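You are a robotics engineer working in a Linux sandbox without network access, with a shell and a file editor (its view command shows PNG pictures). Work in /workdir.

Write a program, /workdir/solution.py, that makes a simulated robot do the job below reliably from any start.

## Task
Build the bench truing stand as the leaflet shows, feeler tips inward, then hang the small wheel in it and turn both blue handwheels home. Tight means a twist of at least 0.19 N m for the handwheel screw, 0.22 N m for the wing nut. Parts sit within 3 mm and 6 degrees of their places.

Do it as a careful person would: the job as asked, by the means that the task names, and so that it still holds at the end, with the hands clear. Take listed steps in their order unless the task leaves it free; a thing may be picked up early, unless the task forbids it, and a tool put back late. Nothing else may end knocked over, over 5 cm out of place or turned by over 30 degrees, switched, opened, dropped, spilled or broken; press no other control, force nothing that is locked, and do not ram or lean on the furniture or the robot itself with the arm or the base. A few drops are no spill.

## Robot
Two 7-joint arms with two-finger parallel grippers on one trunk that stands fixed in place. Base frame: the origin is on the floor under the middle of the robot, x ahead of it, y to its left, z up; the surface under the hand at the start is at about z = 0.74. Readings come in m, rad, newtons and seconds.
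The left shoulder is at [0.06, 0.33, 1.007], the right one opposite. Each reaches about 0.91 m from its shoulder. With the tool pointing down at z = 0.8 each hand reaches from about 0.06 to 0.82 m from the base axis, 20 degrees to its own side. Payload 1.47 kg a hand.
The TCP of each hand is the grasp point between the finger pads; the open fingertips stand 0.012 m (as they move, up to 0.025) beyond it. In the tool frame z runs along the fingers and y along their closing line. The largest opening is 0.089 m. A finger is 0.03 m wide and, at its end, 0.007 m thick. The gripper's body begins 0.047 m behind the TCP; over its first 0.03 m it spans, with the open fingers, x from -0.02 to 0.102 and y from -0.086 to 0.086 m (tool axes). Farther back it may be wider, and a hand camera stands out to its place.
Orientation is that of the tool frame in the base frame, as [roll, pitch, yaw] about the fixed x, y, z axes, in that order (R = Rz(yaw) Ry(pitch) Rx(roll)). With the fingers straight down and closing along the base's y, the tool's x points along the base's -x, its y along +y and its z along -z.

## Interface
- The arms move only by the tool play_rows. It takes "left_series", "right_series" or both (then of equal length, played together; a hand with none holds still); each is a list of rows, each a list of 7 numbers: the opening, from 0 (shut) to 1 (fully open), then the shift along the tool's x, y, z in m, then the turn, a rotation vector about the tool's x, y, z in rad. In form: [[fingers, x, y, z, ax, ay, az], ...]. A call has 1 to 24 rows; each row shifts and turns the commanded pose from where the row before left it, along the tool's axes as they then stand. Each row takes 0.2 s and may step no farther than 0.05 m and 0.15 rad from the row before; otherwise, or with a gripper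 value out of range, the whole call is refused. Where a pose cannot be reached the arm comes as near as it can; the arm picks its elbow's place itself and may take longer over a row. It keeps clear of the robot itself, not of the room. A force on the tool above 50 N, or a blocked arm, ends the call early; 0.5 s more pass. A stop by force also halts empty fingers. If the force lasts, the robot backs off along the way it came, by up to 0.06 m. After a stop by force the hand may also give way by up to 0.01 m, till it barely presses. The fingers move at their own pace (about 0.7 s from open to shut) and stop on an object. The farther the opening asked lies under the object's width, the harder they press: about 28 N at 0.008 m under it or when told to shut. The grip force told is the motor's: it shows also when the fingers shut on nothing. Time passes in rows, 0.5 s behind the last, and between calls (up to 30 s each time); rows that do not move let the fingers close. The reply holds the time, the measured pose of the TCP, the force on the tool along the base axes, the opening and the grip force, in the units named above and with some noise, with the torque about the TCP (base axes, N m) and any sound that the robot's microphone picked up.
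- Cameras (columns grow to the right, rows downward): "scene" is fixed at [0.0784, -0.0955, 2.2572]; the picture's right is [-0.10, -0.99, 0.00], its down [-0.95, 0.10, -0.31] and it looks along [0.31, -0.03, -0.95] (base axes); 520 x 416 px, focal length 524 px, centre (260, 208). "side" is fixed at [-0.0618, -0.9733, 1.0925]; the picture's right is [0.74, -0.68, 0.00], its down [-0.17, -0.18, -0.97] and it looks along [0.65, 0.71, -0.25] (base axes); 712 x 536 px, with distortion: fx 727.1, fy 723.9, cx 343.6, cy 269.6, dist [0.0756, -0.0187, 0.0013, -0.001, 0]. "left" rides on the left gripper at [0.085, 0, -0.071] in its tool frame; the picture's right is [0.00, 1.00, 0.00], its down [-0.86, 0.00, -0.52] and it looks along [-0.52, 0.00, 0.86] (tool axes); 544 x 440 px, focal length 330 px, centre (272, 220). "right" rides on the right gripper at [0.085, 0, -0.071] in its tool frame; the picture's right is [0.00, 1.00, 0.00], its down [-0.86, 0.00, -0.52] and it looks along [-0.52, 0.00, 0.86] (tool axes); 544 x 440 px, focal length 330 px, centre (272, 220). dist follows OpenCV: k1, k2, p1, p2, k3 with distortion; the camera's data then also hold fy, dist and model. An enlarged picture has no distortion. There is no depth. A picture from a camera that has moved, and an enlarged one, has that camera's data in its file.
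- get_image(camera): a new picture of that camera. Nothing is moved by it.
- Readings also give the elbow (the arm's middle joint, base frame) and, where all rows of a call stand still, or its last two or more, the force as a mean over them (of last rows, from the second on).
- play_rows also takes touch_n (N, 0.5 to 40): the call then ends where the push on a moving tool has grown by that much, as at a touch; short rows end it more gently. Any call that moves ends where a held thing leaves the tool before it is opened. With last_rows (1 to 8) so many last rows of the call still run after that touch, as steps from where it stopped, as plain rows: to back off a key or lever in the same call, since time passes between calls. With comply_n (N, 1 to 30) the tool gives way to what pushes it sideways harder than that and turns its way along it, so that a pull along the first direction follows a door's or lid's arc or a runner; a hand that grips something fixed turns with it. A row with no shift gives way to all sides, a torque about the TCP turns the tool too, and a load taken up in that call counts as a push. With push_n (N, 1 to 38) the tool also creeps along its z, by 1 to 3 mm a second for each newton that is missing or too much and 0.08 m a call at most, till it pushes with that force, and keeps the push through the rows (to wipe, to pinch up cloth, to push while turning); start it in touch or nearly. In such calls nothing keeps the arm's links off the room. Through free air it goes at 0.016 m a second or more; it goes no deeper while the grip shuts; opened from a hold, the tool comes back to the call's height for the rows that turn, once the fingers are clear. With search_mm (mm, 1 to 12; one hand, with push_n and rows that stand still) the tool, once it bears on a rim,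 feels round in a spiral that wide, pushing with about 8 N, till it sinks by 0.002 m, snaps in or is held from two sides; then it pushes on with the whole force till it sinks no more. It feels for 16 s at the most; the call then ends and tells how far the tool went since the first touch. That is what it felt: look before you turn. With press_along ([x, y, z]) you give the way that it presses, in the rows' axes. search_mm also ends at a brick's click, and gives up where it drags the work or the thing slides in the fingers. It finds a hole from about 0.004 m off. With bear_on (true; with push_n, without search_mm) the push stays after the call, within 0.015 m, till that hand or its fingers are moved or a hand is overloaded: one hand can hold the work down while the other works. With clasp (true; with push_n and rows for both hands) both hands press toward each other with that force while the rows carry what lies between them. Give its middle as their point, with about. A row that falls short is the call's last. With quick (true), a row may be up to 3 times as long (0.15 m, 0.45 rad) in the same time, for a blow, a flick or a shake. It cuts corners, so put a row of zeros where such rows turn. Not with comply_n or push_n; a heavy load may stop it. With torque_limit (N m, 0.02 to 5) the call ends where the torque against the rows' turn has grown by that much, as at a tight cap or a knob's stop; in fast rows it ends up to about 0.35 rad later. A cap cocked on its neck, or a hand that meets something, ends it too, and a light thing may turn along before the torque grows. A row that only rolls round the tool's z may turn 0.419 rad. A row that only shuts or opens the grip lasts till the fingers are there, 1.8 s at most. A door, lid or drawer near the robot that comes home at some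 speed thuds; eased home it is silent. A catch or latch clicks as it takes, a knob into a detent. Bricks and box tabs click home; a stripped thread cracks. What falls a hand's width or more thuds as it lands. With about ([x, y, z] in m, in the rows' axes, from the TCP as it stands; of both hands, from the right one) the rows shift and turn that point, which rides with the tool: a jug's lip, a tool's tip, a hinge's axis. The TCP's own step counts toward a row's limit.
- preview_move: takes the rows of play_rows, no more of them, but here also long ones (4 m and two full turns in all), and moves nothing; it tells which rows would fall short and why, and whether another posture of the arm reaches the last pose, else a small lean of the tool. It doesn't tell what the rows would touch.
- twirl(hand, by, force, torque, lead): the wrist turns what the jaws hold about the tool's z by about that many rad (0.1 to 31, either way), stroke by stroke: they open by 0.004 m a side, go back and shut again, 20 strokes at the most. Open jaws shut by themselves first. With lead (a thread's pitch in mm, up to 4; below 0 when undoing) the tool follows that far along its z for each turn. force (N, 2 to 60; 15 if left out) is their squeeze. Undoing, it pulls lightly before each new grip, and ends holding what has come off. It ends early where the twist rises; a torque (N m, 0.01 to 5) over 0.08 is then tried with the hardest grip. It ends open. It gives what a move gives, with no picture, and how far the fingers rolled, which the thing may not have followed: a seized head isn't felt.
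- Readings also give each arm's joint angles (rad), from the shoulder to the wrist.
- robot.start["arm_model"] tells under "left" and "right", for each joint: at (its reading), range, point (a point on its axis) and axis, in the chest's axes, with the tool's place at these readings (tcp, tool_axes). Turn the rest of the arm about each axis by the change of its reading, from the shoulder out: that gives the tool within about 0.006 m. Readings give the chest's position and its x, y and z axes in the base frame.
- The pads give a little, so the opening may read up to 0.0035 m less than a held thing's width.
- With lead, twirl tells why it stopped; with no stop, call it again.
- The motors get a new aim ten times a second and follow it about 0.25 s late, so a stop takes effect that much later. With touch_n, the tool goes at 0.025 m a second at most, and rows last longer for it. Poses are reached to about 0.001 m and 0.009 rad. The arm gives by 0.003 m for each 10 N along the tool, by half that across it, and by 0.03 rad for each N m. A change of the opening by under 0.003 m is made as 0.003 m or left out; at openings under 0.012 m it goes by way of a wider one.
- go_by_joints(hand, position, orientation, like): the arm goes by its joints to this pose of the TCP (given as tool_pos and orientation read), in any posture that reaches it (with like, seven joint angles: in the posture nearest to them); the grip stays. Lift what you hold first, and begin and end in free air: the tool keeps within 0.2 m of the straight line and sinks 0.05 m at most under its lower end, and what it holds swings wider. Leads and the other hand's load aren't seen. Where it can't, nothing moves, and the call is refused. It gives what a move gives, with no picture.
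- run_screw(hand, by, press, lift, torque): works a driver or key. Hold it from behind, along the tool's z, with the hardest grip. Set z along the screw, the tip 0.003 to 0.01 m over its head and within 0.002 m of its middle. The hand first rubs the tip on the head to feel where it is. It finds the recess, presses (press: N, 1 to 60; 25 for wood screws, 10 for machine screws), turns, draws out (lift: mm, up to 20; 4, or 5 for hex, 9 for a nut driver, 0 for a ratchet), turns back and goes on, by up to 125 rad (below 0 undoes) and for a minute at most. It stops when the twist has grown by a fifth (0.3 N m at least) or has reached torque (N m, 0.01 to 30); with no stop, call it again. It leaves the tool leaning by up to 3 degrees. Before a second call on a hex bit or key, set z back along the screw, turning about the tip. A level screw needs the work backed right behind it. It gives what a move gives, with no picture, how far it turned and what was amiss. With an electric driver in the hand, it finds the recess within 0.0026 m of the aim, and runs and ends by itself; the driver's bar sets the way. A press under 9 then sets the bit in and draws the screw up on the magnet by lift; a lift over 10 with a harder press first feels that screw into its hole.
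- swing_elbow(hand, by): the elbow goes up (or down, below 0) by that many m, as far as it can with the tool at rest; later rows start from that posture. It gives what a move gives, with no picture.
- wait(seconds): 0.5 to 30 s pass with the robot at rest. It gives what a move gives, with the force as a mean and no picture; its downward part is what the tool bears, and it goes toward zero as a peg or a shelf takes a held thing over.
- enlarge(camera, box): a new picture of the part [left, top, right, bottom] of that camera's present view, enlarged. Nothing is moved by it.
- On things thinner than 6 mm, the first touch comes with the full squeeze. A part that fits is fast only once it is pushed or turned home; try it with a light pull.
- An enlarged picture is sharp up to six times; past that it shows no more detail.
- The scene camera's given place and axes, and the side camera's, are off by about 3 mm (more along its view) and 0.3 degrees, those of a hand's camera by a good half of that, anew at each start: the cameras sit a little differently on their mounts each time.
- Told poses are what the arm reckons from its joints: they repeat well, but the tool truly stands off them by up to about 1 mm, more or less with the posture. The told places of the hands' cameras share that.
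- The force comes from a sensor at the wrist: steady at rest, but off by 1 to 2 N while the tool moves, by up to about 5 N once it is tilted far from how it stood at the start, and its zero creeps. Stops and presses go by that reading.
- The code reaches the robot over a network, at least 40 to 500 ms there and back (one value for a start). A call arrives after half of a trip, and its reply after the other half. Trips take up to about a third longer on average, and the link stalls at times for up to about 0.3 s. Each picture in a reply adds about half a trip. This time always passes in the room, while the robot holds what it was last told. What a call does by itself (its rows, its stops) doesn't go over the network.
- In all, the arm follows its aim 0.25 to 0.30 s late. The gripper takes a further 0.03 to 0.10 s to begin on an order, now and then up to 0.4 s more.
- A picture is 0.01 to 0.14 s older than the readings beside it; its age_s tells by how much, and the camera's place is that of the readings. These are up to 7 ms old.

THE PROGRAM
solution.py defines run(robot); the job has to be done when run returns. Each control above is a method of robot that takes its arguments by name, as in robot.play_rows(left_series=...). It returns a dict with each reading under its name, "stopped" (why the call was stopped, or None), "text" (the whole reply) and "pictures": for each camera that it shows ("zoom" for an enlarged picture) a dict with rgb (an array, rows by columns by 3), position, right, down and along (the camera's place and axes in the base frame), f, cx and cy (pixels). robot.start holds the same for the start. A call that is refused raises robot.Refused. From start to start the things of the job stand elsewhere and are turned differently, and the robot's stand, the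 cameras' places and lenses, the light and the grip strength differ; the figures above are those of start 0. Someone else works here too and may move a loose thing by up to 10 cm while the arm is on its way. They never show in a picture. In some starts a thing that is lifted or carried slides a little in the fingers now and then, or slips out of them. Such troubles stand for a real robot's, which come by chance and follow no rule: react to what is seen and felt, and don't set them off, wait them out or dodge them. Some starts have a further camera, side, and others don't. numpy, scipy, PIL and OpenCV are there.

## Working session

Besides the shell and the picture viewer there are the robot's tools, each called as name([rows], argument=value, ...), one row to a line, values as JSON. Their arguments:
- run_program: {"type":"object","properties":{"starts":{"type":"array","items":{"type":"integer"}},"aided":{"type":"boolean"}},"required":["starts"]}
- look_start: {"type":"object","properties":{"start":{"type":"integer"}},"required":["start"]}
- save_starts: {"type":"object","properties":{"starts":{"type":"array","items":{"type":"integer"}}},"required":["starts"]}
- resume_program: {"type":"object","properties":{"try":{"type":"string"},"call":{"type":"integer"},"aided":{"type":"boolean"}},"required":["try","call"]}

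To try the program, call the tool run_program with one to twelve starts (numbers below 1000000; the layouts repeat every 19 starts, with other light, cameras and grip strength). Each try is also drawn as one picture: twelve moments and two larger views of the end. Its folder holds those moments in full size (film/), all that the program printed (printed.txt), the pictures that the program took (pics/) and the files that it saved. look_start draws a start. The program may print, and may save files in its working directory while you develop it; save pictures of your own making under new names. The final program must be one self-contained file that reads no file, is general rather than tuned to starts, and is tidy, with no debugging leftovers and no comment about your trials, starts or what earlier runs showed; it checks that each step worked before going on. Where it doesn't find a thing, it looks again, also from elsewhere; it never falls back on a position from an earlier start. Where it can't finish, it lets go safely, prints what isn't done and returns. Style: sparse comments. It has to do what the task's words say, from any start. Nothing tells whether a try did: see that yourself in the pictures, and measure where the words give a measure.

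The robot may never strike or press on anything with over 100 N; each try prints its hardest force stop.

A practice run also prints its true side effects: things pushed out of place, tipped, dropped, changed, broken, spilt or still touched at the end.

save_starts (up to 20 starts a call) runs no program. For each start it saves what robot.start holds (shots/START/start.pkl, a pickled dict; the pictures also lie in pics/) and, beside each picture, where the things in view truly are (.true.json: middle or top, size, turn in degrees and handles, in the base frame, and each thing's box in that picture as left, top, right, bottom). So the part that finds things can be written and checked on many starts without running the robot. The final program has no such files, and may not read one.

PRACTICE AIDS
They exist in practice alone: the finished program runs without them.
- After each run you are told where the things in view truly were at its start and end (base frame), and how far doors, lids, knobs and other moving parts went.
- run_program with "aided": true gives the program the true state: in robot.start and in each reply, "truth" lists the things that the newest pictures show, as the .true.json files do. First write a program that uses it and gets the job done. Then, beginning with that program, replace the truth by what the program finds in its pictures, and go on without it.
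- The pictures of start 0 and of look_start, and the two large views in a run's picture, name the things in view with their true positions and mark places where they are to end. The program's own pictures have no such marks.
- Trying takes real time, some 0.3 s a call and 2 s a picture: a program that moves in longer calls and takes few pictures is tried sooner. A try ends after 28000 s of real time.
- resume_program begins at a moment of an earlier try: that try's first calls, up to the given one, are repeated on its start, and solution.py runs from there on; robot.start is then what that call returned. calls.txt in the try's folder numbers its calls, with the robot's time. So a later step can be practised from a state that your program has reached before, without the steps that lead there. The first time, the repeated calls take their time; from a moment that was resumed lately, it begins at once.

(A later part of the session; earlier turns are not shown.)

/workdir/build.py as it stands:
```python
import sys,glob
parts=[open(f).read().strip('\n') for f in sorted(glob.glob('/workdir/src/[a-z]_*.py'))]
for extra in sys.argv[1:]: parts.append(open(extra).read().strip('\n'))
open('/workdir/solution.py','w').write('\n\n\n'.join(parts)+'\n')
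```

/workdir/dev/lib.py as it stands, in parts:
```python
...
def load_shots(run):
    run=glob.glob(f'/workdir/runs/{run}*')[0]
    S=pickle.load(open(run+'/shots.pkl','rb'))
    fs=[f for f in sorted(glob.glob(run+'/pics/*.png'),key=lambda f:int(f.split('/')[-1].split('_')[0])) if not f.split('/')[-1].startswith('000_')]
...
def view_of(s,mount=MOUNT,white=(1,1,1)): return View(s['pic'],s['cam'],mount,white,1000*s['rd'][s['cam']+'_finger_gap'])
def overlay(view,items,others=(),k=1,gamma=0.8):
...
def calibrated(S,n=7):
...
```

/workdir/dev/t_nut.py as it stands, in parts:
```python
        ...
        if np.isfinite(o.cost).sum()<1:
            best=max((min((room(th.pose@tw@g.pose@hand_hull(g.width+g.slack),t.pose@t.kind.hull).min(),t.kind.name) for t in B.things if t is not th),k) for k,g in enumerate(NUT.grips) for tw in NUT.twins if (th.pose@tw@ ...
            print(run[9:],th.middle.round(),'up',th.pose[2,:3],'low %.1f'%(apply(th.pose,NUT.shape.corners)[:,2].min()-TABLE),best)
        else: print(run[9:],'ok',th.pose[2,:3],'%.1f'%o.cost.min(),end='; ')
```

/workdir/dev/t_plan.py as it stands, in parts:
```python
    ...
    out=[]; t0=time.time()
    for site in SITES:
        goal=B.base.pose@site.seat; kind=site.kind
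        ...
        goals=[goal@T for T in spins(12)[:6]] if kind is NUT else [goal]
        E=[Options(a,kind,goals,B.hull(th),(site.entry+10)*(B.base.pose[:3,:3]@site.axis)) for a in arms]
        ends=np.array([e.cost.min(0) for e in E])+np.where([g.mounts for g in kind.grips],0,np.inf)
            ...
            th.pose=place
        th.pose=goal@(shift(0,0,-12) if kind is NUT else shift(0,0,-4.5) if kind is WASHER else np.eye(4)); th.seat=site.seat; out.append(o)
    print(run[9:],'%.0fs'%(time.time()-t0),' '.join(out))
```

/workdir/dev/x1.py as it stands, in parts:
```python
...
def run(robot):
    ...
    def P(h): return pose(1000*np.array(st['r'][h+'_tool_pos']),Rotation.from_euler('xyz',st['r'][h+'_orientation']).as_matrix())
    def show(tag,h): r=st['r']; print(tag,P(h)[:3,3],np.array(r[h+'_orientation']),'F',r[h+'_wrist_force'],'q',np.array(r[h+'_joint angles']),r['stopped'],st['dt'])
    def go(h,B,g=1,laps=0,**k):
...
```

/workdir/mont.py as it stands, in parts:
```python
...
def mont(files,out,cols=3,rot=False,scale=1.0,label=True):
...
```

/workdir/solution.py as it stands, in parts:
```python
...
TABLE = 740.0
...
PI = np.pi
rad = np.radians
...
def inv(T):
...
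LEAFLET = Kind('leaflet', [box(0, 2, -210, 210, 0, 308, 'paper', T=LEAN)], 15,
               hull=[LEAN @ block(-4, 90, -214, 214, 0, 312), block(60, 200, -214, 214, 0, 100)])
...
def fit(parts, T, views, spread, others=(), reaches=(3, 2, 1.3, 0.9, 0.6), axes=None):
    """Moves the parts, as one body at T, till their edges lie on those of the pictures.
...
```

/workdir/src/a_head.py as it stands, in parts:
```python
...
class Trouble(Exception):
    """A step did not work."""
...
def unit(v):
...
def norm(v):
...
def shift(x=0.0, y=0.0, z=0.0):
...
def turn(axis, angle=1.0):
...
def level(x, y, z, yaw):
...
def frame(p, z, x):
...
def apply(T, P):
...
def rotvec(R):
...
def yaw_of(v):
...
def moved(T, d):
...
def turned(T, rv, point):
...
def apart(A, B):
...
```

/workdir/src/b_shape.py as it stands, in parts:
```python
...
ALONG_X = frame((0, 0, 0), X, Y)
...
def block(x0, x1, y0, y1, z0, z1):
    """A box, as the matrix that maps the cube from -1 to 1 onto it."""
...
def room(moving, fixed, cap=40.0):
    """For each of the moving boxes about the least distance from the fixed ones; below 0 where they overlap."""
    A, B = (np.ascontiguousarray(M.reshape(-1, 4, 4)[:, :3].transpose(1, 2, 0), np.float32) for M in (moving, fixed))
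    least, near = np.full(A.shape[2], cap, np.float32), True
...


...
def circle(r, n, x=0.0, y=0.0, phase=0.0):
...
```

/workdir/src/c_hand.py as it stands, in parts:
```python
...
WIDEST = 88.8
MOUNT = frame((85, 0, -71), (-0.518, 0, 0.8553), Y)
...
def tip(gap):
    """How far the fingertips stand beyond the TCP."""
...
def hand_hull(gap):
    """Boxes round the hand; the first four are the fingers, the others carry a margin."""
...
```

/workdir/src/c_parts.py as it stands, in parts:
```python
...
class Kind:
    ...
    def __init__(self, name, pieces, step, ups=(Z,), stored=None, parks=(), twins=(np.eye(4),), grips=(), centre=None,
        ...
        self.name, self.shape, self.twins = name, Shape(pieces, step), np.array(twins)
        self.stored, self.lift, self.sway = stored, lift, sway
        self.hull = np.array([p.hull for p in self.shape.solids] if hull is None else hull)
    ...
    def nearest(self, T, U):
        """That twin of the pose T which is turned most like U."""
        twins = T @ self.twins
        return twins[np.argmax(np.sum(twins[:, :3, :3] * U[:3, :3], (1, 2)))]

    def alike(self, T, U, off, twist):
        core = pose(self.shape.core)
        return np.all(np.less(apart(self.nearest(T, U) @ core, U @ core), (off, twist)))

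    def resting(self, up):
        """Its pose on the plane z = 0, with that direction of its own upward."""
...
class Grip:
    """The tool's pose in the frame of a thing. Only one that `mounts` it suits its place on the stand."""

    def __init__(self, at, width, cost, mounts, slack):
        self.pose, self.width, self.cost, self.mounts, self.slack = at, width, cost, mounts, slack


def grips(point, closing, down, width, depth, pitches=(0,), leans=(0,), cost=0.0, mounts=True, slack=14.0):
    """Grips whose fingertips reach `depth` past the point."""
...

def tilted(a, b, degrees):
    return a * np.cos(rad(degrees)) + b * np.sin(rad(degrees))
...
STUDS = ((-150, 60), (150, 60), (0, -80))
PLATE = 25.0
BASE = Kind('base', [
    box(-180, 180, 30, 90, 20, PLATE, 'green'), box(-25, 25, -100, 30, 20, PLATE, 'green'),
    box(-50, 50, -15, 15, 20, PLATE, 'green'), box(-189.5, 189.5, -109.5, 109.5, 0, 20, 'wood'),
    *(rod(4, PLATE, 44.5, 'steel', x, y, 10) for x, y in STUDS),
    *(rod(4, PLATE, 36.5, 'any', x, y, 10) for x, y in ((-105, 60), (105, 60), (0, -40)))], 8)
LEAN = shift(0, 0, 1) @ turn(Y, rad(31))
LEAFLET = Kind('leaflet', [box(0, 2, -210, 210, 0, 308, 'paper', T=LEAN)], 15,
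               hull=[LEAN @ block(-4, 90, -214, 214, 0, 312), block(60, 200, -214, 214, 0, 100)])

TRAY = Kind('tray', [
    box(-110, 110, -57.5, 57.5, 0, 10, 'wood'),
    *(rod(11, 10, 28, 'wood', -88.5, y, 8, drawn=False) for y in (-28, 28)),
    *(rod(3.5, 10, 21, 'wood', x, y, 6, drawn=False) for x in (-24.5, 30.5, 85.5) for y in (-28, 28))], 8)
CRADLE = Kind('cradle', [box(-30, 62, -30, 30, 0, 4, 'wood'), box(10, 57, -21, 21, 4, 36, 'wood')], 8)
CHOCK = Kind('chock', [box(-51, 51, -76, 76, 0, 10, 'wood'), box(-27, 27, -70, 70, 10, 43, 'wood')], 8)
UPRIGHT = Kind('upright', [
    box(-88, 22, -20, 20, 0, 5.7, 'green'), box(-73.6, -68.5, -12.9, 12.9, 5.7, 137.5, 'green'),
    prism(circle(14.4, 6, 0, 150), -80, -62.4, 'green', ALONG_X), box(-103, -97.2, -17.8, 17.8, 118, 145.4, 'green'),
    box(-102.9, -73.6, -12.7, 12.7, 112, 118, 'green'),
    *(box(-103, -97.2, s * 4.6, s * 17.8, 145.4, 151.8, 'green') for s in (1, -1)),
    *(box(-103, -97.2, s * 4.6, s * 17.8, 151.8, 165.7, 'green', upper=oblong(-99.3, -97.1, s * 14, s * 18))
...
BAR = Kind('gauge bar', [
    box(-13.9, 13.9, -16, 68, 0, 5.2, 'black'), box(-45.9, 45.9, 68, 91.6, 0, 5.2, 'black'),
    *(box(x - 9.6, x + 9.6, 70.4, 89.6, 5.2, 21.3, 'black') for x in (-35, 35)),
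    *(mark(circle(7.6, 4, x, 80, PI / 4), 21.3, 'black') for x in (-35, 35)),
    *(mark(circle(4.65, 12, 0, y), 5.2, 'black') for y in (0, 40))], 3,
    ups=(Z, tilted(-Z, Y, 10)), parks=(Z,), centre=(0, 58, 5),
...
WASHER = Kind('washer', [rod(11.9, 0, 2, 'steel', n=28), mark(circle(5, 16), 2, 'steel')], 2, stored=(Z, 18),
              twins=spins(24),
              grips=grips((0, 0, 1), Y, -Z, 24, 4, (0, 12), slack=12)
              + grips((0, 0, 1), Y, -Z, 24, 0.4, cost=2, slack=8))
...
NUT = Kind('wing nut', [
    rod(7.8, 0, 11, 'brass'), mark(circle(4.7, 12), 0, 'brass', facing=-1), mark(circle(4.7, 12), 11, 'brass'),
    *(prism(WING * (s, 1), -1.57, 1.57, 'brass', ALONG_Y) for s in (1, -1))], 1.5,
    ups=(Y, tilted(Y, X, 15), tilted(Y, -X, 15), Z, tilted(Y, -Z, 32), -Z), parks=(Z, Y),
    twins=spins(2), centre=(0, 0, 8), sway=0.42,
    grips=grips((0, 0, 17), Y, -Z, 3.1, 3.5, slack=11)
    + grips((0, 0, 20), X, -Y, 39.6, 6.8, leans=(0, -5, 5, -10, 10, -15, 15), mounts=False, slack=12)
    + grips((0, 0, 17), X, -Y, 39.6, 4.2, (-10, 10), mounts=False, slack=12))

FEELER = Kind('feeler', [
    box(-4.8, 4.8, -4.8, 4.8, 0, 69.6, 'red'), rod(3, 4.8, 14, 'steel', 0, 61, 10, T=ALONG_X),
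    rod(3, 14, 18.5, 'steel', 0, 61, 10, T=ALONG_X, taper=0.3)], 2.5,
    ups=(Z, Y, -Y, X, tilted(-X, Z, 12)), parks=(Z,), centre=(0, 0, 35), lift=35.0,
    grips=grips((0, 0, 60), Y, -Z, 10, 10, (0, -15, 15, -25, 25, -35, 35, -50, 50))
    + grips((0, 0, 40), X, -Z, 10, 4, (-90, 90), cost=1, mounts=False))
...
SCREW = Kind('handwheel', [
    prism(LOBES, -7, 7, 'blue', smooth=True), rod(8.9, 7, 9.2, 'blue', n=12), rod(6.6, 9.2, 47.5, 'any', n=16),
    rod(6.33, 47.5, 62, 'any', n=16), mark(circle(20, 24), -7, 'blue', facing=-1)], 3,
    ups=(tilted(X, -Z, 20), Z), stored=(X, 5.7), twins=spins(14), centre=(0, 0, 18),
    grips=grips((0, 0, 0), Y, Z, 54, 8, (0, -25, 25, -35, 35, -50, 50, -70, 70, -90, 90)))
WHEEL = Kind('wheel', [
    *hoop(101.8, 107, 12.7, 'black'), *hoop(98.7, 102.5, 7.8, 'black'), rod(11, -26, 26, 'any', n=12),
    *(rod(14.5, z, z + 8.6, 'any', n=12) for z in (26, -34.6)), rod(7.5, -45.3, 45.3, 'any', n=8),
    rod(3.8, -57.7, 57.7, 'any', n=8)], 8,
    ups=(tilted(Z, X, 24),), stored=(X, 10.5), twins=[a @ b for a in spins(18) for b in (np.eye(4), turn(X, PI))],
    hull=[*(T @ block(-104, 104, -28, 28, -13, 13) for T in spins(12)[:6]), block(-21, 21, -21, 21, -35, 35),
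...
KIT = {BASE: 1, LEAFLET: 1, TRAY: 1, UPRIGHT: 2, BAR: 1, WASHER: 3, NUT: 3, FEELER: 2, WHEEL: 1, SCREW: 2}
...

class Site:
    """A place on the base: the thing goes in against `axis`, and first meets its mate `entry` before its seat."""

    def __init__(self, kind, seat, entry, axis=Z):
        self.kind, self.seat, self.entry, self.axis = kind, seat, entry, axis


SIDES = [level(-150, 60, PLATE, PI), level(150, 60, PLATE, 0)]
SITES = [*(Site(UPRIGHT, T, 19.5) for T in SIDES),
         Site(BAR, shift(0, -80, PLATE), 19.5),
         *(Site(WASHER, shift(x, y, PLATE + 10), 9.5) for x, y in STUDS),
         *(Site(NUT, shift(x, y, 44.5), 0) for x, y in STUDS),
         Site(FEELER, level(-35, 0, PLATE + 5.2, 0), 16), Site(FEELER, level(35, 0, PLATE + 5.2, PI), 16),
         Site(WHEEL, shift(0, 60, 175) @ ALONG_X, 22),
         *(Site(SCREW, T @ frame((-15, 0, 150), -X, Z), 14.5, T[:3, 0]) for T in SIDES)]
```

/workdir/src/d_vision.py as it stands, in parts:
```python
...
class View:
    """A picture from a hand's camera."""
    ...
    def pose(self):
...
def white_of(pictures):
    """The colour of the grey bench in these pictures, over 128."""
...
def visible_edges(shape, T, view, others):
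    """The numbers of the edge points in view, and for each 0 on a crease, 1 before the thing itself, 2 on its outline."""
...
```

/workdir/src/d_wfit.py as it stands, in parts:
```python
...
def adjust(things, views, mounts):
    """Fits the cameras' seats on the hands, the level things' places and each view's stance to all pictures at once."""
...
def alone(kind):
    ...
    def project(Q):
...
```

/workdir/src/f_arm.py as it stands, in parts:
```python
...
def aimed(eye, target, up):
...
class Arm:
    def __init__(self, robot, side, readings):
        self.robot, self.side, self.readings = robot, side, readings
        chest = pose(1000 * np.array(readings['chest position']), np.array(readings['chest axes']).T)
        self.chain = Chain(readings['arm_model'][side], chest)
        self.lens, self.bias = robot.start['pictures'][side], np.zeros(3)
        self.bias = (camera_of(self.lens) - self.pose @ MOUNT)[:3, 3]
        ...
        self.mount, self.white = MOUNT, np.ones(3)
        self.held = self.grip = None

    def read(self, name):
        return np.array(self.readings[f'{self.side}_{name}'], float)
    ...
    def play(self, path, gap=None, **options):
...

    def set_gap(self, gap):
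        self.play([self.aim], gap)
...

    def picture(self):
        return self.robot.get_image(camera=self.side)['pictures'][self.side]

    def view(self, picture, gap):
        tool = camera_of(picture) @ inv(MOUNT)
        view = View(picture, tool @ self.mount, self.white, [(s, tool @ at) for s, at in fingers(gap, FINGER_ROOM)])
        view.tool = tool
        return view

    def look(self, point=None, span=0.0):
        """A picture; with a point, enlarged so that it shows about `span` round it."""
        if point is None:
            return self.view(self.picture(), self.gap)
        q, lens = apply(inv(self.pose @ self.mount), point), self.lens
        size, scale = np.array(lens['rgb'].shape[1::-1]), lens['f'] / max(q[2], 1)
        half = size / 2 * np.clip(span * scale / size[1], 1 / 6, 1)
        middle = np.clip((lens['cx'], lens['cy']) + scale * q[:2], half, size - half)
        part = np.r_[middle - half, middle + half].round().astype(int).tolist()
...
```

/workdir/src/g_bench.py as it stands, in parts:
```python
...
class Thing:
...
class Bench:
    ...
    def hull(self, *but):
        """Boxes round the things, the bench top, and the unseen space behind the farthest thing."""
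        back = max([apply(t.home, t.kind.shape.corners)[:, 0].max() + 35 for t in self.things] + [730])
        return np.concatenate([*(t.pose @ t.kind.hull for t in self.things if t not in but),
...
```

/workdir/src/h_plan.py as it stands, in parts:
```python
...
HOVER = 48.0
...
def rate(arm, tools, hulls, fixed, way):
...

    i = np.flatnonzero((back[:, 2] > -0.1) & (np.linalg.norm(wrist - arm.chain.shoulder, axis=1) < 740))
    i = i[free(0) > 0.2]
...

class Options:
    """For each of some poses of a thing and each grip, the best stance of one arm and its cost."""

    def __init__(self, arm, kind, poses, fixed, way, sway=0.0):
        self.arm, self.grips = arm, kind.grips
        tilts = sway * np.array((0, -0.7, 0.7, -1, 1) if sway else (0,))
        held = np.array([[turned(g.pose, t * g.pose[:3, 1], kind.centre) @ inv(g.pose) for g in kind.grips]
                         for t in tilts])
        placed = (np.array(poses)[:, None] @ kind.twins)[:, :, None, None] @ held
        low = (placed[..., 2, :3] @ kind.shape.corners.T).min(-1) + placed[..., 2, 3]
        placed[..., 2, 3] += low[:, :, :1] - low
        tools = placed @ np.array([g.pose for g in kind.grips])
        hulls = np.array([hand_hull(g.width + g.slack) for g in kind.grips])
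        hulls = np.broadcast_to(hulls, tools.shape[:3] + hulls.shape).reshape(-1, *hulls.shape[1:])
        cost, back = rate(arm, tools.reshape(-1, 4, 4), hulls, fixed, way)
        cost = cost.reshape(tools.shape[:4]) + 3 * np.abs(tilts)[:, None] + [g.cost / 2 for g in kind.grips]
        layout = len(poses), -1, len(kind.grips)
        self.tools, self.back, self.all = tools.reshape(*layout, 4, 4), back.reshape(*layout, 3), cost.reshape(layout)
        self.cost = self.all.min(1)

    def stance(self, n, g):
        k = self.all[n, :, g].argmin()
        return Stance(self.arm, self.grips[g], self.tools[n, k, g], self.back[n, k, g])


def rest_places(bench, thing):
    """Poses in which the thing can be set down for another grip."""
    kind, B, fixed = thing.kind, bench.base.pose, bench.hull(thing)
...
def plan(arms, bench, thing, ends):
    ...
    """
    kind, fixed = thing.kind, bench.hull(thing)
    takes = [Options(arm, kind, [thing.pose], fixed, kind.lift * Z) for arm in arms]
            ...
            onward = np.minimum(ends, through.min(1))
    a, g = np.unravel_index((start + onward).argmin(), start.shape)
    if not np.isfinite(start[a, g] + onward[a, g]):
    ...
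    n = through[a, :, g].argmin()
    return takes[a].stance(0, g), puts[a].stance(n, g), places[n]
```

```bash
cd /workdir; sed -i 's/best=max((min/best=max([(min/; s/\.min()>0\.2)$/.min()>0.2] or [None])/' dev/t_nut.py; sed -i "s/else: print(run\[9:\],'ok',th.pose\[2,:3\],'%.1f'%o.cost.min(),end='; ')/else: print('ok %.2f'%th.pose[2,0],end='; ')/" dev/t_nut.py; python3 dev/t_nut.py 008_start{4,5,6,7,8,9,10,11,12,13} 007_start{0,1,2,3} 2>&1 | sed 's/np.float32//'
```

```text
ok -0.00; ok 0.00; 4 [ 428. -224.  748.] up [-0.  1. -0.] low 0.0 (((-6.1807814), 'tray'), 19)
5 [ 688. -314.  748.] up [ 0.  1. -0.] low -0.0 None
ok 0.00; ok 0.00; ok -0.00; 6 [ 485. -220.  748.] up [ 0.  1. -0.] low -0.0 (((-0.30040878), 'tray'), 3)
6 [ 706. -163.  748.] up [0. 1. 0.] low -0.0 (((-25.484901), 'leaflet'), 17)
ok 0.00; ok -0.00; 7 [ 713. -450.  748.] up [-0.  1.  0.] low -0.0 None
8 [ 687. -363.  748.] up [ 0.26  0.97 -0.  ] low -0.0 (((-1.168355), 'tray'), 13)
8 [ 457. -345.  748.] up [-0.  1.  0.] low -0.0 (((-4.0307217), 'tray'), 17)
ok 0.00; ok 0.00; ok 0.00; ok 0.00; ok 0.00; 10 [ 817. -288.  748.] up [-0.  1. -0.] low -0.0 (((-5.83815), 'leaflet'), 19)
ok 0.00; ok 0.00; ok 0.00; ok 0.00; 12 [ 600. -273.  748.] up [ 0.  1. -0.] low -0.0 (((-1.2025585), 'tray'), 19)
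ok -0.00; 12 [ 813. -339.  748.] up [0. 1. 0.] low -0.0 (((40.0), 'base'), 19)
13 [ 650. -278.  748.] up [0. 1. 0.] low -0.0 (((-31.504692), 'leaflet'), 18)
ok -0.00; ok 0.00; ok 0.00; 0 [ 679. -586.  746.] up [-0.14  0.99  0.05] low -2.1 None
ok 0.00; ok 0.00; ok 0.00; ok 0.00; ok 0.00; ok -0.00; ok 0.00; ok -0.00; ok 0.00; ok -0.00; 
```

```bash
cd /workdir; cat > /tmp/t.py <<'E'
exec(open('/workdir/dev/lib.py').read())
ims=[]
for run,k in (('008_start13',6),('008_start6',6),('008_start10',6)):
    S=load_shots(run); cal=calibrated(S,7); v=view_of(S[k],*cal[S[k]['cam']])
    T=[T for n,T in pickle.load(open('/tmp/stock_%s.pkl'%run,'rb')) if n=='leaflet'][0]
    im=overlay(v,[(LEAFLET.shape,T)],k=2,gamma=1)
    for y in (-210,-170,-130):
      for x in range(0,260,50):
        u=2*v.project(apply(T,(x,y,0))); cv2.circle(im,tuple(u.astype(int)),2,(0,0,255),-1)
    c=2*v.project(apply(T,(120,-210,0))); ims.append(cv2.getRectSubPix(im,(440,440),tuple(c)))
mont(ims,'/tmp/m.png',cols=3)
E
python3 /tmp/t.py
```

```text
(no output)
```

View /tmp/m.png

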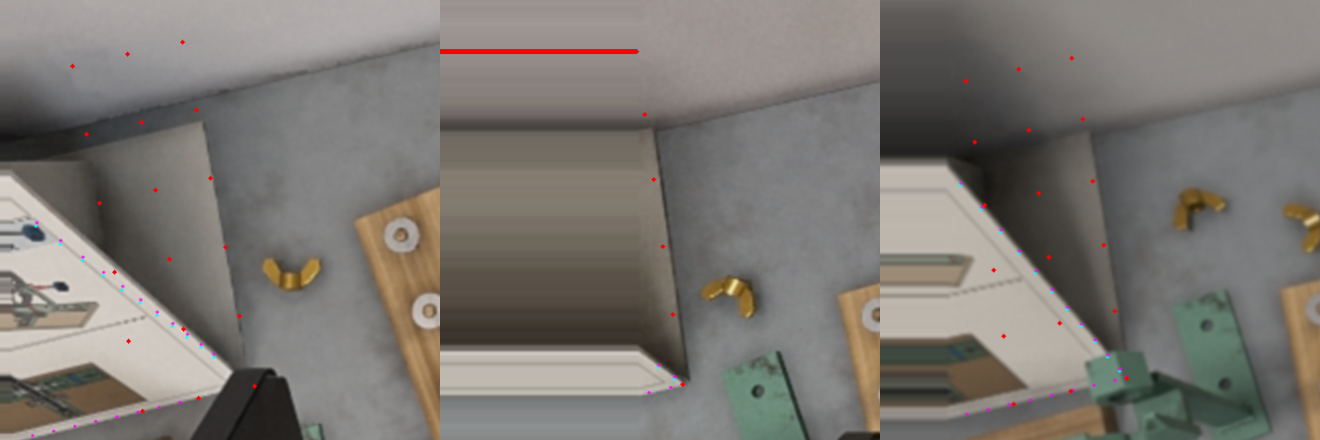

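```bash
cd /workdir; python3 - <<'E'
s=open('/workdir/src/c_parts.py').read()
i=s.index('def grips('); j=s.index('def tilted(')
s=s[:i]+'''def grips(point, closing, down, width, depth, pitches=(0,), leans=(0,), cost=0.0, mounts=True, slack=14.0, edge=None):
    """Grips whose fingertips reach `depth` past the point.

    With `edge`, the point lies that far off the pads' middle, and it is their lowest corner that reaches so deep.
    """
    out = []
    for pitch, lean, y in itertools.product(rad(pitches), rad(leans), (closing, -closing)):
        z = apply(turn(closing, pitch), down)
        at = frame(point, z, np.cross(y, z)) @ turn(X, lean)
        aside, reach = 0.0, depth
        if edge is not None:
            aside = -edge * (np.sign(np.dot(at[:3, 0], down)) if pitch else np.dot(y, closing))
            reach = (depth - (15.3 - edge) * abs(np.sin(pitch))) / np.cos(pitch)
        out.append(Grip(at @ shift(aside, 0, reach - tip(width)), width, cost + 4 * abs(lean), mounts, slack))
    return out


'''+s[j:]
s=s.replace("hull=[LEAN @ block(-4, 90, -214, 214, 0, 312), block(60, 200, -214, 214, 0, 100)])",
"""hull=[LEAN @ block(-3, 5, -212, 212, 0, 311), LEAN @ block(0, 90, -140, 140, 0, 311),
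                     block(60, 190, -140, 140, 0, 100), block(0, 190, -212, 212, 0, 4)])""")
i=s.index("              grips=grips((0, 0, 1), Y"); j=s.index('WING = ')
s=s[:i]+'''              grips=grips((0, 0, 1), Y, -Z, 24, 4, slack=12)
              + grips((0, 0, 1), Y, -Z, 24, 5.5, (10, 20), cost=0.5, slack=12, edge=7)
              + grips((0, 0, 1), Y, -Z, 24, 0.4, cost=4, slack=8))

'''+s[j:]
i=s.index("    + grips((0, 0, 20), X, -Y"); j=s.index('FEELER = ')
s=s[:i]+'''    + grips((0, 0, 21), X, -Y, 39.6, 6.9, mounts=False, slack=11)
    + grips((0, 0, 21), X, -Y, 39.4, 6.9, leans=(-5, 5, -10, 10, -15, 15), cost=0.5, mounts=False, slack=11)
    + grips((0, 0, 17.4), X, -Y, 39.6, 6.9, (0, -10, 10, -20, 20, -30, 30), cost=1, mounts=False, slack=8, edge=9)
    + grips((0, 0, 10.8), Z, -Y, 21.6, 6.9, leans=(0, -7, 7, -15, 15), cost=1, mounts=False, slack=9)
    + sum((grips((s * 3.9, 0, 11.9), tilted(s * X, Z, 38), -Y, 34.4, 6.9, (0, -10, 10, -20, 20, -30, 30), cost=2,
                 mounts=False, slack=9, edge=6) for s in (1, -1)), []))

'''+s[j:]
s=s.replace("Site(WASHER, shift(x, y, PLATE + 10), 9.5)","Site(WASHER, shift(x, y, PLATE + 11.5), 8)")
open('/workdir/src/c_parts.py','w').write(s)

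s=open('/workdir/src/g_bench.py').read()
s=s.replace("back = max([apply(t.home, t.kind.shape.corners)[:, 0].max() + 35 for t in self.things] + [730])",
"back = max([t.home[0, 3] + (185 if t.kind is LEAFLET else 60) for t in self.things] + [720])")
open('/workdir/src/g_bench.py','w').write(s)

s=open('/workdir/src/h_plan.py').read()
i=s.index('class Options'); j=s.index('def rest_places')
s=s[:i]+'''class Options:
    """For each of some poses of a thing and each grip in `use`, the best stance of one arm and its cost."""

    def __init__(self, arm, kind, poses, fixed, way, use=True, sway=0.0):
        self.arm, self.grips = arm, kind.grips
        tilts = sway * np.array((0, -0.7, 0.7, -1, 1) if sway else (0,))
        held = np.array([[turned(g.pose, t * g.pose[:3, 1], kind.centre) @ inv(g.pose) for g in kind.grips]
                         for t in tilts])
        placed = (np.array(poses)[:, None] @ kind.twins)[:, :, None, None] @ held
        low = (placed[..., 2, :3] @ kind.shape.corners.T).min(-1) + placed[..., 2, 3]
        placed[..., 2, 3] += low[:, :, :1] - low
        self.tools = (placed @ np.array([g.pose for g in kind.grips])).reshape(len(poses), -1, len(kind.grips), 4, 4)
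        hulls = np.array([hand_hull(g.width + g.slack) for g in kind.grips])
        self.all, self.back = np.full(self.tools.shape[:3], np.inf), np.zeros((*self.tools.shape[:3], 3))
        n, k, g = np.nonzero(np.broadcast_to(use, self.all.shape) & (self.tools[..., 2, 2] < 0.1))
        cost, self.back[n, k, g] = rate(arm, self.tools[n, k, g], hulls[g], fixed, way)
        self.all[n, k, g] = cost + 3 * np.abs(tilts)[k % len(tilts)] + np.array([g.cost / 2 for g in kind.grips])[g]
        self.cost = self.all.min(1)

    def stance(self, n, g):
        k = self.all[n, :, g].argmin()
        return Stance(self.arm, self.grips[g], self.tools[n, k, g], self.back[n, k, g])


'''+s[j:]
i=s.index('    kind, fixed = thing.kind, bench.hull(thing)'); j=s.index('    a, g = np.unravel_index')
s=s[:i]+'''    kind, fixed, lift = thing.kind, bench.hull(thing), thing.kind.lift * Z
    takes = [Options(arm, kind, [thing.pose], fixed, lift) for arm in arms]
    start, onward = np.array([o.cost[0] for o in takes]), ends
    best = np.isfinite(start) & (start <= np.sort(start, None)[:12].max())
    plain, places = np.array([g.cost < 0.5 for g in kind.grips]), rest_places(bench, thing)
    for rests in range(2 * bool(places)):
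        if (start + onward).min() < 8 + 12 * rests:
            break
        picks = [Options(arm, kind, places, fixed, lift, np.isfinite(c)).cost + c for arm, c in zip(arms, onward)]
        worth = np.min(picks, (0, 2)) + 5
        if not np.isfinite(worth).any():
            break
        useful = [T for T, w in zip(places, worth) if np.isfinite(w)]
        puts = [Options(arm, kind, useful, fixed, lift, b | plain, kind.sway) for arm, b in zip(arms, best)]
        through = np.array([o.cost for o in puts]) + worth[np.isfinite(worth), None]
        onward = np.minimum(ends, through.min(1))
'''+s[j:]
s=s.replace("puts[a].stance(n, g), places[n]","puts[a].stance(n, g), useful[n]")
s=s.replace("i = np.flatnonzero((back[:, 2] > -0.1) & (np.linalg.norm(wrist - arm.chain.shoulder, axis=1) < 740))","i = np.flatnonzero((wrist[:, 2] > TABLE + 60) & (np.linalg.norm(wrist - arm.chain.shoulder, axis=1) < 780))")
open('/workdir/src/h_plan.py','w').write(s)
s=open('/workdir/dev/t_plan.py').read()
s=s.replace("shift(0,0,-4.5)","shift(0,0,-6)").replace("@site.axis)) for a","@site.axis),[g.mounts for g in kind.grips]) for a").replace("for site in SITES:","for site in SITES[:9]:")
open('/workdir/dev/t_plan.py','w').write(s)
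E
export OMP_NUM_THREADS=1 OPENBLAS_NUM_THREADS=1; (python3 dev/t_plan.py 008_start{4,5,6,10,11} 007_start{0,1} > /tmp/a &  python3 dev/t_plan.py 008_start{7,8,9,12,13} 007_start{2,3} > /tmp/b; wait); cat /tmp/a /tmp/b | sed 's/upr.*gau:[^ ]*//'
```

```text
4 9s  was:L5(1) was:R0(1) was:R0(0) win:FAIL(0.5) win:R3R0(1) win:R3R0(0)
5 12s  was:R1(1) was:R0(1) was:R0(0) win:R3R0(1) win:R43R3R0(1) win:R17R0(0)
6 17s  was:R5L2(1) was:R0(1) was:R0(0) win:R43R3L0(1) win:R17L0(1) win:R22R3L0(0)
10 11s  was:R5(1) was:R0(1) was:R0(0) win:R3L0(1) win:R28R0(1) win:R24L3L0(0)
11 7s  was:R1(1) was:R0(0) was:R0(0) win:R3L0(1) win:R3R0(1) win:R3L0(0)
0 8s  was:R1(1) was:R0(1) was:R0(0) win:R3L0(1) win:R28R0(1) win:FAIL(0.0)
1 15s  was:R1(1) was:R0(1) was:R0(0) win:R26L3L0(1) win:R2L3L0(1) win:R3R0(0)
7 10s  was:R1(1) was:R0(1) was:R0(0) win:R3L0(1) win:R63R3R0(1) win:R3L0(0)
8 13s  was:R1(1) was:R0(1) was:R0(0) win:L47R3L0(1) win:FAIL(0.5) win:R3L0(0)
9 11s  was:L5(1) was:R0(1) was:R0(0) win:R3L0(1) win:R2R3L0(1) win:R3L0(0)
12 11s  was:R5(3) was:R0(1) was:R0(0) win:R48L3L0(1) win:R28R0(1) win:R3L0(0)
13 8s  was:R1(1) was:R0(1) was:R0(0) win:FAIL(0.5) win:R3R0(1) win:R3R0(0)
2 12s  was:L5(1) was:R0(1) was:R0(0) win:R3L0(1) win:L3L0(1) win:R2L3L0(0)
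3 7s  was:R1(1) was:R0(1) was:R0(0) win:R3L0(1) win:R3R0(1) win:R3L0(0)
```

```bash
cd /workdir; python3 - <<'E'
s=open('/workdir/src/c_parts.py').read()
s=s.replace('''        """That twin of the pose T which is turned most like U."""
        twins = T @ self.twins
        return twins[np.argmax(np.sum(twins[:, :3, :3] * U[:3, :3], (1, 2)))]
''','''        """That twin of the pose T which is turned most like U."""
        twins = T @ self.twins
        T = twins[np.argmax(np.sum(twins[:, :3, :3] * U[:3, :3], (1, 2)))]
        return frame(T[:3, 3], T[:3, 2], U[:3, 0]) if self.round else T

    def plain(self, T):
        """The same pose; that of a round thing on edge, with its x upward."""
        return frame(T[:3, 3], T[:3, 2], Z) if self.round and abs(T[2, 2]) < 0.97 else T
''')
s=s.replace("self.stored, self.lift, self.sway = stored, lift, sway","self.stored, self.lift, self.sway, self.round = stored, lift, sway, len(twins) > 2")
i=s.index('class Site')
s=s[:i]+'''class Site:
    """A place on the base. The thing goes in against `axis` and first meets its mate `entry` before its seat.

    The camera watches `span` round the thing's point `focus`.
    """

    def __init__(self, kind, seat, entry, focus, span, axis=Z):
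        self.kind, self.seat, self.entry, self.focus, self.span, self.axis = kind, seat, entry, focus, span, axis
        self.thing = None


def sites():
    sides = level(-150, 60, PLATE, PI), level(150, 60, PLATE, 0)
    return [*(Site(UPRIGHT, T, 19.5, (-25, 0, -10), 65) for T in sides),
            Site(BAR, shift(0, -80, PLATE), 19.5, (0, 30, -10), 70),
            *(Site(WASHER, shift(x, y, PLATE + 11.5), 8, (0, 0, -10), 40) for x, y in STUDS),
            *(Site(NUT, shift(x, y, 44.5), 0, (0, 0, -5), 40) for x, y in STUDS),
            *(Site(FEELER, level(x, 0, PLATE + 5.2, yaw), 16, (0, 0, 15), 55) for x, yaw in ((-35, 0), (35, PI))),
            Site(WHEEL, shift(0, 60, 175) @ ALONG_X, 22, (0, 0, 0), 95),
            *(Site(SCREW, T @ frame((-15, 0, 150), -X, Z), 14.5, (0, 0, 50), 55, T[:3, 0]) for T in sides)]
'''
open('/workdir/src/c_parts.py','w').write(s)
s=open('/workdir/src/h_plan.py').read()
s=s.replace("Options(arm, kind, [thing.pose], fixed, lift)","Options(arm, kind, [kind.plain(thing.pose)], fixed, lift)")
open('/workdir/src/h_plan.py','w').write(s)
s=open('/workdir/dev/t_plan.py').read()
s=s.replace("SITES","sites()")
open('/workdir/dev/t_plan.py','w').write(s)

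s=open('/workdir/src/f_arm.py').read()
i=s.index('    def picture(self)')
s=s[:i]+'''    def picture(self):
        return self.robot.get_image(camera=self.side)['pictures'][self.side]

    def view(self, picture, gap=None):
        return View(picture, self.side, self.mount, self.white, self.gap if gap is None else gap)

    def look(self, point=None, span=0.0):
        """A picture; with a point, enlarged so that it shows about `span` round it."""
        if point is None:
            return self.view(self.picture())
        q, lens = apply(inv(self.pose @ self.mount), point), self.lens
        size, scale = np.array(lens['rgb'].shape[1::-1]), lens['f'] / max(q[2], 1)
        half = size / 2 * np.clip(2 * span * scale / size[1], 1 / 6, 1)
        middle = np.clip((lens['cx'], lens['cy']) + scale * q[:2], half, size - half)
        part = np.r_[middle - half, middle + half].round().astype(int).tolist()
        return self.view(self.robot.enlarge(camera=self.side, box=part)['pictures']['zoom'])
'''
s=s.replace('''    def set_gap(self, gap):''','''    def touch(self, goal, force=3.0, pace=2.0):
        """Creeps toward the goal; tells whether it met something."""
        return bool(self.play(self.line(goal, pace, 0.03), touch_n=force))

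    def set_gap(self, gap):''')
s=s.replace("        self.held = self.grip = None\n","        self.held = self.grip = None\n        self.parked = False\n")
open('/workdir/src/f_arm.py','w').write(s)
E
cat > src/i_job.py <<'E'
# ---------------------------------------------------------------- handling

UNSEEN = np.array([block(150, 1200, -1200, 1200, 0, 970), block(560, 1200, -1200, 1200, 0, 1020),
                   block(720, 1200, -1200, 1200, 0, 2000)])
ROUNDS = [[((400, -500), (400, -480)), ((470, 30), (490, 0)), ((520, 270), (580, 290)), ((410, 420), (410, 390)),
           ((540, -200), (600, -240)), ((420, -270), (400, -290)), ((560, -450), (620, -460))],
          [((480, -580), (520, -480)), ((450, -100), (480, -260)), ((560, -320), (700, -330)),
           ((450, 160), (480, 330)), ((520, 520), (580, 440))]]


class Handling:
    """Finds things, takes them and sets them down."""

    def __init__(self, robot):
        readings = dict(robot.start)
        self.arms = [Arm(robot, side, readings) for side in ('left', 'right')]
        self.bench = Bench()

    def other(self, arm):
        return self.arms[arm is self.arms[0]]

    def park(self, arm):
        if not arm.parked:
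            side = np.sign(arm.chain.shoulder[1])
            goal = frame((330, side * 500, 1110), -Z, unit((1, side, 0)))
            arm.travel(goal, np.concatenate([self.bench.hull(arm.held), self.other(arm).hull]))
            arm.parked = True

    def go(self, arm, goal, gap=None):
        self.park(self.other(arm))
        arm.parked = False
        arm.travel(goal, np.concatenate([self.bench.hull(arm.held), self.other(arm).hull]), gap)

    def overview(self, stations):
        """Pictures of the bench from high above, each with the arm that took it."""
        pictures = []
        for eye, target in stations:
            arm, eye = self.arms[eye[1] < 0], np.r_[eye, 1200.0]
            arm.parked = False
            try:
                arm.travel(aimed(eye, (*target, TABLE), eye - arm.chain.shoulder),
                           np.concatenate([UNSEEN, self.other(arm).hull]), WIDEST)
            except Trouble:
                continue
            pictures.append((arm, arm.picture()))
        return pictures

    def seat_cameras(self, views):
        mounts = adjust(self.bench.things, views, {arm.side: MOUNT for arm in self.arms})
        for arm in self.arms:
            arm.mount = mounts[arm.side]

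    def take_stock(self):
        bench, pictures = self.bench, [(arm, arm.lens) for arm in self.arms]
        for stations in ROUNDS:
            pictures += self.overview(stations)
            for arm in self.arms:
                arm.white, arm.mount = white_of([p for a, p in pictures if a is arm]), MOUNT
            views = [arm.view(p) for arm, p in pictures]
            self.seat_cameras(views)
            bench.find_large(views)
            views = [arm.view(p) for arm, p in pictures]
            self.seat_cameras(views)
            bench.find_rest(views)
            missing = [kind.name for kind, count in KIT.items() if len(bench.all(kind)) < count]
            note('stock', missing, [(t.kind.name, t.middle.round()) for t in bench.things])
            if not missing:
                return
        if not bench.all(BASE):
            raise Trouble('the base is nowhere to be seen')

    def relocate(self, arm, thing):
        """Looks closely at where the thing should be; tells whether it is there."""
        kind = thing.kind
        view = arm.look(thing.middle, kind.shape.radius + 12)
        support, T = self.bench.refine(kind, thing.pose, [view], thing)
        note('relocate', kind.name, support, (inv(thing.pose) @ T)[:3, 3], np.degrees(rotvec(inv(thing.pose) @ T)),
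             show=(view, [(kind.shape, T)]))
        if support < 0.45:
            found = self.bench.search(kind, [view], thing, around=thing.middle, span=kind.shape.radius)
            if not found:
                return False
            T = found[0]
        thing.pose = kind.nearest(T, thing.pose) if not kind.round else T
        return True

    def seek(self, thing):
        raise Trouble(f'the {thing.kind.name} is lost')

    def pick(self, thing, take):
        """Takes the thing and lifts it; False if it turns out to lie otherwise than planned for."""
        arm, grip, kind, before = take.arm, take.grip, thing.kind, thing.kind.plain(thing.pose)
        self.go(arm, take.hover, grip.width + grip.slack)
        if not self.relocate(arm, thing):
            self.seek(thing)
            return False
        after = kind.nearest(thing.pose, before)
        tool, fixed = after @ inv(before) @ take.tool, self.bench.hull(thing)
        if not kind.alike(after, before, 8, 0.2) or arm.clearance(tool[None], arm.opening, fixed)[0] < 0:
            return False
        arm.move(moved(tool, (grip.depth + 6) * take.back), 15)
        arm.settle(arm.aim, 0.6)
        if arm.touch(tool, 4) and apart(arm.pose, tool)[0] > 2:
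            note('blocked', (arm.pose - tool)[:3, 3])
            arm.move(take.hover, 15)
            return False
        arm.settle(tool)
        arm.set_gap(max(grip.width - 10, 0))
        note('gripped', kind.name, arm.gap, arm.read('grip_force'), (arm.pose - tool)[:3, 3], arm.read('wrist_force'))
        if not -min(4, 0.7 * grip.width) < arm.gap - grip.width < 2.5:
            arm.set_gap(grip.width + grip.slack)
            arm.move(take.hover, 15)
            return False
        arm.held, arm.grip = thing, inv(arm.pose) @ thing.pose
        arm.grip[1, 3] = inv(grip.pose)[1, 3]
        arm.move(moved(arm.aim, kind.lift * Z), 10)
        return True

    def see_held(self, arm, view):
        thing = arm.held
        T, support = fit(alone(thing.kind), view.tool @ arm.grip, [view], (1.5, 0.5, 0.8, 0.015, 0.04, 0.015),
                         self.bench.shapes(thing), (3, 2, 1.2, 0.8, 0.5, 0.4), view.tool)
        change = inv(view.tool) @ T @ inv(arm.grip)
        note('held', support, change[:3, 3], np.degrees(rotvec(change)))
        arm.grip, thing.pose = inv(view.tool) @ T, T

    def see_stand(self, view, point, *but):
        bench = self.bench
        parts = [(BASE.shape, np.eye(4))] + [(t.kind.shape, t.seat) for t in bench.things if t.seat is not None]
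        B = level(*bench.base.pose[:2, 3], TABLE, yaw_of(bench.base.pose[:3, 0]))
        others = [(t.kind.shape, t.pose) for t in bench.things if t.seat is None and t is not bench.base]
        T, support = fit(parts, B, [view], (2, 2, 0.7, 0.001, 0.001, 0.004), others, (3, 2, 1.2, 0.8, 0.5, 0.4),
                         pose(point))
        note('stand', support, apply(T @ inv(B), point) - point, np.degrees(rotvec(T @ inv(B))))
        bench.move_stand(T)

    def release(self, stance):
        arm, thing = stance.arm, stance.arm.held
        thing.pose, arm.held = arm.pose @ arm.grip, None
        arm.set_gap(stance.grip.width + stance.grip.slack)
        arm.move(moved(arm.aim, HOVER * stance.back), 12)

    def set_down(self, thing, put, place):
        arm, kind = put.arm, thing.kind
        self.go(arm, moved(put.tool, kind.lift * Z))
        view = arm.look(arm.pose @ arm.grip @ np.r_[kind.shape.middle, 1][:, None][:, 0] @ np.eye(4)[:, :3] - 10 * Z,
                        kind.shape.radius + 25)
        self.see_held(arm, view)
        wanted = put.tool @ inv(put.grip.pose)
        T = put.tool @ arm.grip
        drop = apply(wanted, kind.shape.corners)[:, 2].min() - apply(T, kind.shape.corners)[:, 2].min()
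        tool = moved(put.tool, np.r_[(apply(wanted, kind.centre) - apply(T, kind.centre))[:2], drop])
        arm.move(moved(tool, 5 * Z), 12)
        met = arm.touch(moved(tool, -1.0 * Z), 2.5, 1.2)
        note('set down', met, (arm.pose - tool)[:3, 3], arm.read('wrist_force'), show=(view, [(kind.shape, thing.pose)]))
        self.release(put)
        thing.pose = place
        if not self.relocate(arm, thing):
            self.seek(thing)


# ---------------------------------------------------------------- the job

class Job(Handling):
    def __init__(self, robot):
        super().__init__(robot)
        self.sites = sites()

    def ends(self, site, thing):
        """Each arm's options for holding the thing at the site."""
        B, kind = self.bench.base.pose, site.kind
        way, use = (site.entry + 10) * B[:3, :3] @ site.axis, [g.mounts for g in kind.grips]
        return [Options(arm, kind, [B @ site.seat], self.bench.hull(thing), way, use) for arm in self.arms]

    def fetch(self, site):
        """Takes a thing in a grip that suits the site; gives the stance for mounting it."""
        goal = (self.bench.base.pose @ site.seat)[:3, 3]
        thing = min(self.bench.loose(site.kind), key=lambda t: norm(t.middle - goal))
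        for _ in range(8):
            ends = self.ends(site, thing)
            take, put, place = plan(self.arms, self.bench, thing, np.array([o.cost[0] for o in ends]))
            note('plan', thing.kind.name, take.arm.side, thing.kind.grips.index(take.grip), put is None)
            if self.pick(thing, take):
                if put is None:
                    return ends[self.arms.index(take.arm)].stance(0, thing.kind.grips.index(take.grip))
                self.set_down(thing, put, place)
        raise Trouble(f'the {site.kind.name} cannot be taken')

    def insert(self, site, stance):
        """Lines the held thing up by sight and slides it in."""
        arm, thing, bench = stance.arm, stance.arm.held, self.bench
        seat = inv(bench.base.pose) @ site.kind.nearest(stance.tool @ inv(stance.grip.pose), stance.tool @ arm.grip)
        axis = bench.base.pose[:3, :3] @ site.axis

        def tool(height):
            return moved(bench.base.pose @ seat, height * axis) @ inv(arm.grip)

        self.go(arm, tool(site.entry + 9))
        for attempt in range(4):
            point = apply(arm.pose @ arm.grip, site.focus)
            view = arm.look(point, site.span)
            self.see_held(arm, view)
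            self.see_stand(view, point)
            note('aim', (tool(site.entry + 9) - arm.pose)[:3, 3], show=(view, bench.shapes()))
            arm.move(tool(site.entry + 2.5), 10)
            arm.settle(tool(site.entry + 2.5), 0.3)
            note('over', (tool(site.entry + 2.5) - arm.pose)[:3, 3])
            met = arm.touch(tool(-1.5), 3, 1.5)
            left = np.dot((arm.pose - tool(0))[:3, 3], axis)
            note('in', met, left, (arm.pose - tool(0))[:3, 3], arm.read('wrist_force'))
            if left < 1.5:
                return seat
            arm.move(moved(arm.aim, (site.entry + 3 - left) * axis), 5)
        raise Trouble(f'the {site.kind.name} does not go in')

    def mount(self, site):
        stance = self.fetch(site)
        arm, thing = stance.arm, stance.arm.held
        seat = self.insert(site, stance)
        self.release(stance)
        thing.seat, site.thing = seat @ shift(0, 0, -6 * (site.kind is WASHER)), thing
        thing.pose = self.bench.base.pose @ thing.seat
        point = apply(thing.pose, site.focus) + 10 * Z
        view = arm.look(point, site.span)
        self.see_stand(view, point)
        T, support = fit(alone(site.kind), thing.pose, [view], (3, 3, 3, 0.03, 0.03, 0.05), self.bench.shapes(thing))
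        note('mounted', support, (inv(thing.pose) @ T)[:3, 3], np.degrees(rotvec(inv(thing.pose) @ T)), show=(view, self.bench.shapes()))

    def work(self):
        if not self.bench.things:
            self.take_stock()
        for site in self.sites:
            if site.thing is None:
                checkpoint(self, site)
                self.mount(site)
E
python3 - <<'E'
s=open('/workdir/src/i_job.py').read()
s=s.replace("""arm.look(arm.pose @ arm.grip @ np.r_[kind.shape.middle, 1][:, None][:, 0] @ np.eye(4)[:, :3] - 10 * Z,
                        kind.shape.radius + 25)""","arm.look(apply(arm.pose @ arm.grip, kind.shape.middle), kind.shape.radius + 25)")
open('/workdir/src/i_job.py','w').write(s)
s=open('/workdir/src/c_parts.py').read()
s=s.replace('''    def __init__(self, at, width, cost, mounts, slack):
        self.pose, self.width, self.cost, self.mounts, self.slack = at, width, cost, mounts, slack''','''    def __init__(self, at, width, depth, cost, mounts, slack):
        self.pose, self.width, self.depth, self.cost, self.mounts, self.slack = at, width, depth, cost, mounts, slack''')
s=s.replace("reach - tip(width)), width, cost +","reach - tip(width)), width, depth, cost +")
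open('/workdir/src/c_parts.py','w').write(s)
E
cat > dev/rec.py <<'E'
import pickle,time,os,sys,traceback,json,glob
np.set_printoptions(precision=2,suppress=True,linewidth=200)
DEV=json.load(open('/workdir/dev/conf.json'))
class Rec:
    def __init__(s,robot):
        s.robot=robot; s.start=robot.start; s.Refused=robot.Refused; s.n=0; s.t=0; s.rd={k:v for k,v in robot.start.items() if k!='pictures'}; s.shots=[]
    def __getattr__(s,name):
        f=getattr(s.robot,name)
        def g(**k):
            s.n+=1; r=f(**k); s.t=r.get('t',s.t)
            s.rd.update({a:b for a,b in r.items() if a!='pictures'})
            if r.get('stopped') or 'sound' in r.get('text','') or name in('twirl','run_screw') or 'search_mm' in k: note('  reply',name,r.get('stopped'),[l for l in r['text'].split('\n') if not l.startswith(('left_','right_','chest','t:'))])
            if name in('get_image','enlarge'):
                p=list(r['pictures'].values())[0]
                s.shots.append(dict(n=s.n,cam=k['camera'],rd={a:b for a,b in s.rd.items() if a!='arm_model'},pic={a:b for a,b in p.items() if a!='rgb'}))
                pickle.dump(s.shots,open('shots.pkl','wb'))
            return r
        return g
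REC=None
def overlay(view,items,gamma=0.8):
    im=np.ascontiguousarray((255*np.clip(view.image/255,0,1)**gamma).astype(np.uint8)[:,:,::-1])
    for sh,T in items:
        i,o=visible_edges(sh,T,view,[x for x in items if x[1] is not T]+view.blocks)
        for (u,v),oo in zip(view.project(apply(T,sh.points[i])),o):
            cv2.circle(im,(int((u-.5)*8),int((v-.5)*8)),8,(255,0,255) if oo else (255,255,0),-1,cv2.LINE_AA,3)
    return im
def note(*a,show=None):
    n,t=(REC.n,REC.t) if REC else (0,0)
    line='[%d %.0fs] '%(n,t)+' '.join('%.2f'%x if isinstance(x,(float,np.floating)) else str(x) for x in a).replace('array','')
    if REC is None: print(line); return
    open('log.txt','a').write(line+'\n')
    if show: cv2.imwrite('ov_%04d_%s.png'%(n,str(a[0]).replace(' ','')),overlay(*show))
KINDS={k.name:k for k in (BASE,LEAFLET,TRAY,UPRIGHT,BAR,WASHER,NUT,FEELER,SCREW,WHEEL,CRADLE,CHOCK)}
def dump_state(job):
    b=job.bench; ix=lambda t:None if t is None else b.things.index(t)
    return dict(n=REC.n,things=[{**t.__dict__,'kind':t.kind.name} for t in b.things],sites=[{k:v for k,v in s.__dict__.items() if k in('done',)}|dict(thing=ix(s.thing)) for s in job.sites],
      arms=[{k:v for k,v in a.__dict__.items() if k not in('robot','readings','chain','held')}|dict(held=ix(a.held)) for a in job.arms],rd={k:v for k,v in job.arms[0].readings.items() if k!='pictures'})
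def load_state(robot,st):
    class S: pass
    r=S(); r.start={**st['rd'],'pictures':{a['side']:a['lens'] for a in st['arms']}}
    job=Job(r); b=job.bench
    for d in st['things']:
        t=Thing(KINDS[d['kind']],d['pose']); t.__dict__.update({k:v for k,v in d.items() if k!='kind'}); b.things.append(t)
    for s,d in zip(job.sites,st['sites']): s.__dict__.update(d); s.thing=None if d['thing'] is None else b.things[d['thing']]
    for a,d in zip(job.arms,st['arms']): a.__dict__.update(d); a.robot=robot; a.held=None if d['held'] is None else b.things[d['held']]
    return job
class Enough(BaseException): pass
def checkpoint(job,site):
    k=job.sites.index(site) if isinstance(site,Site) else site
    if REC is None: return
    note('=== site',k); pickle.dump(dump_state(job),open('state_%s_%d.pkl'%(k,REC.n),'wb'))
    if k==DEV.get('until'): raise Enough()
def run(robot):
    global REC
    REC=Rec(robot)
    if DEV.get('state'):
        st=pickle.load(open(glob.glob('/workdir/runs/'+DEV['state'])[0],'rb')); REC.n=st['n']; REC.rd.update(st['rd']); job=load_state(REC,st); note('resumed',st['rd']['t'],robot.start.get('t'))
    else: job=Job(REC)
    for k in DEV.get('skip',[]): job.sites[k].skip=True
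    try:
        exec(open('/workdir/dev/'+DEV['script']).read(),globals()|dict(job=job)) if DEV.get('script') else job.work()
    except Enough: pass
    except Exception: note(traceback.format_exc()); print('FAILED',traceback.format_exc().split('\n')[-2])
E
echo '{"until":3}' > dev/conf.json; python3 build.py dev/rec.py; python3 -c "import solution"
```

```text
(no output)
```

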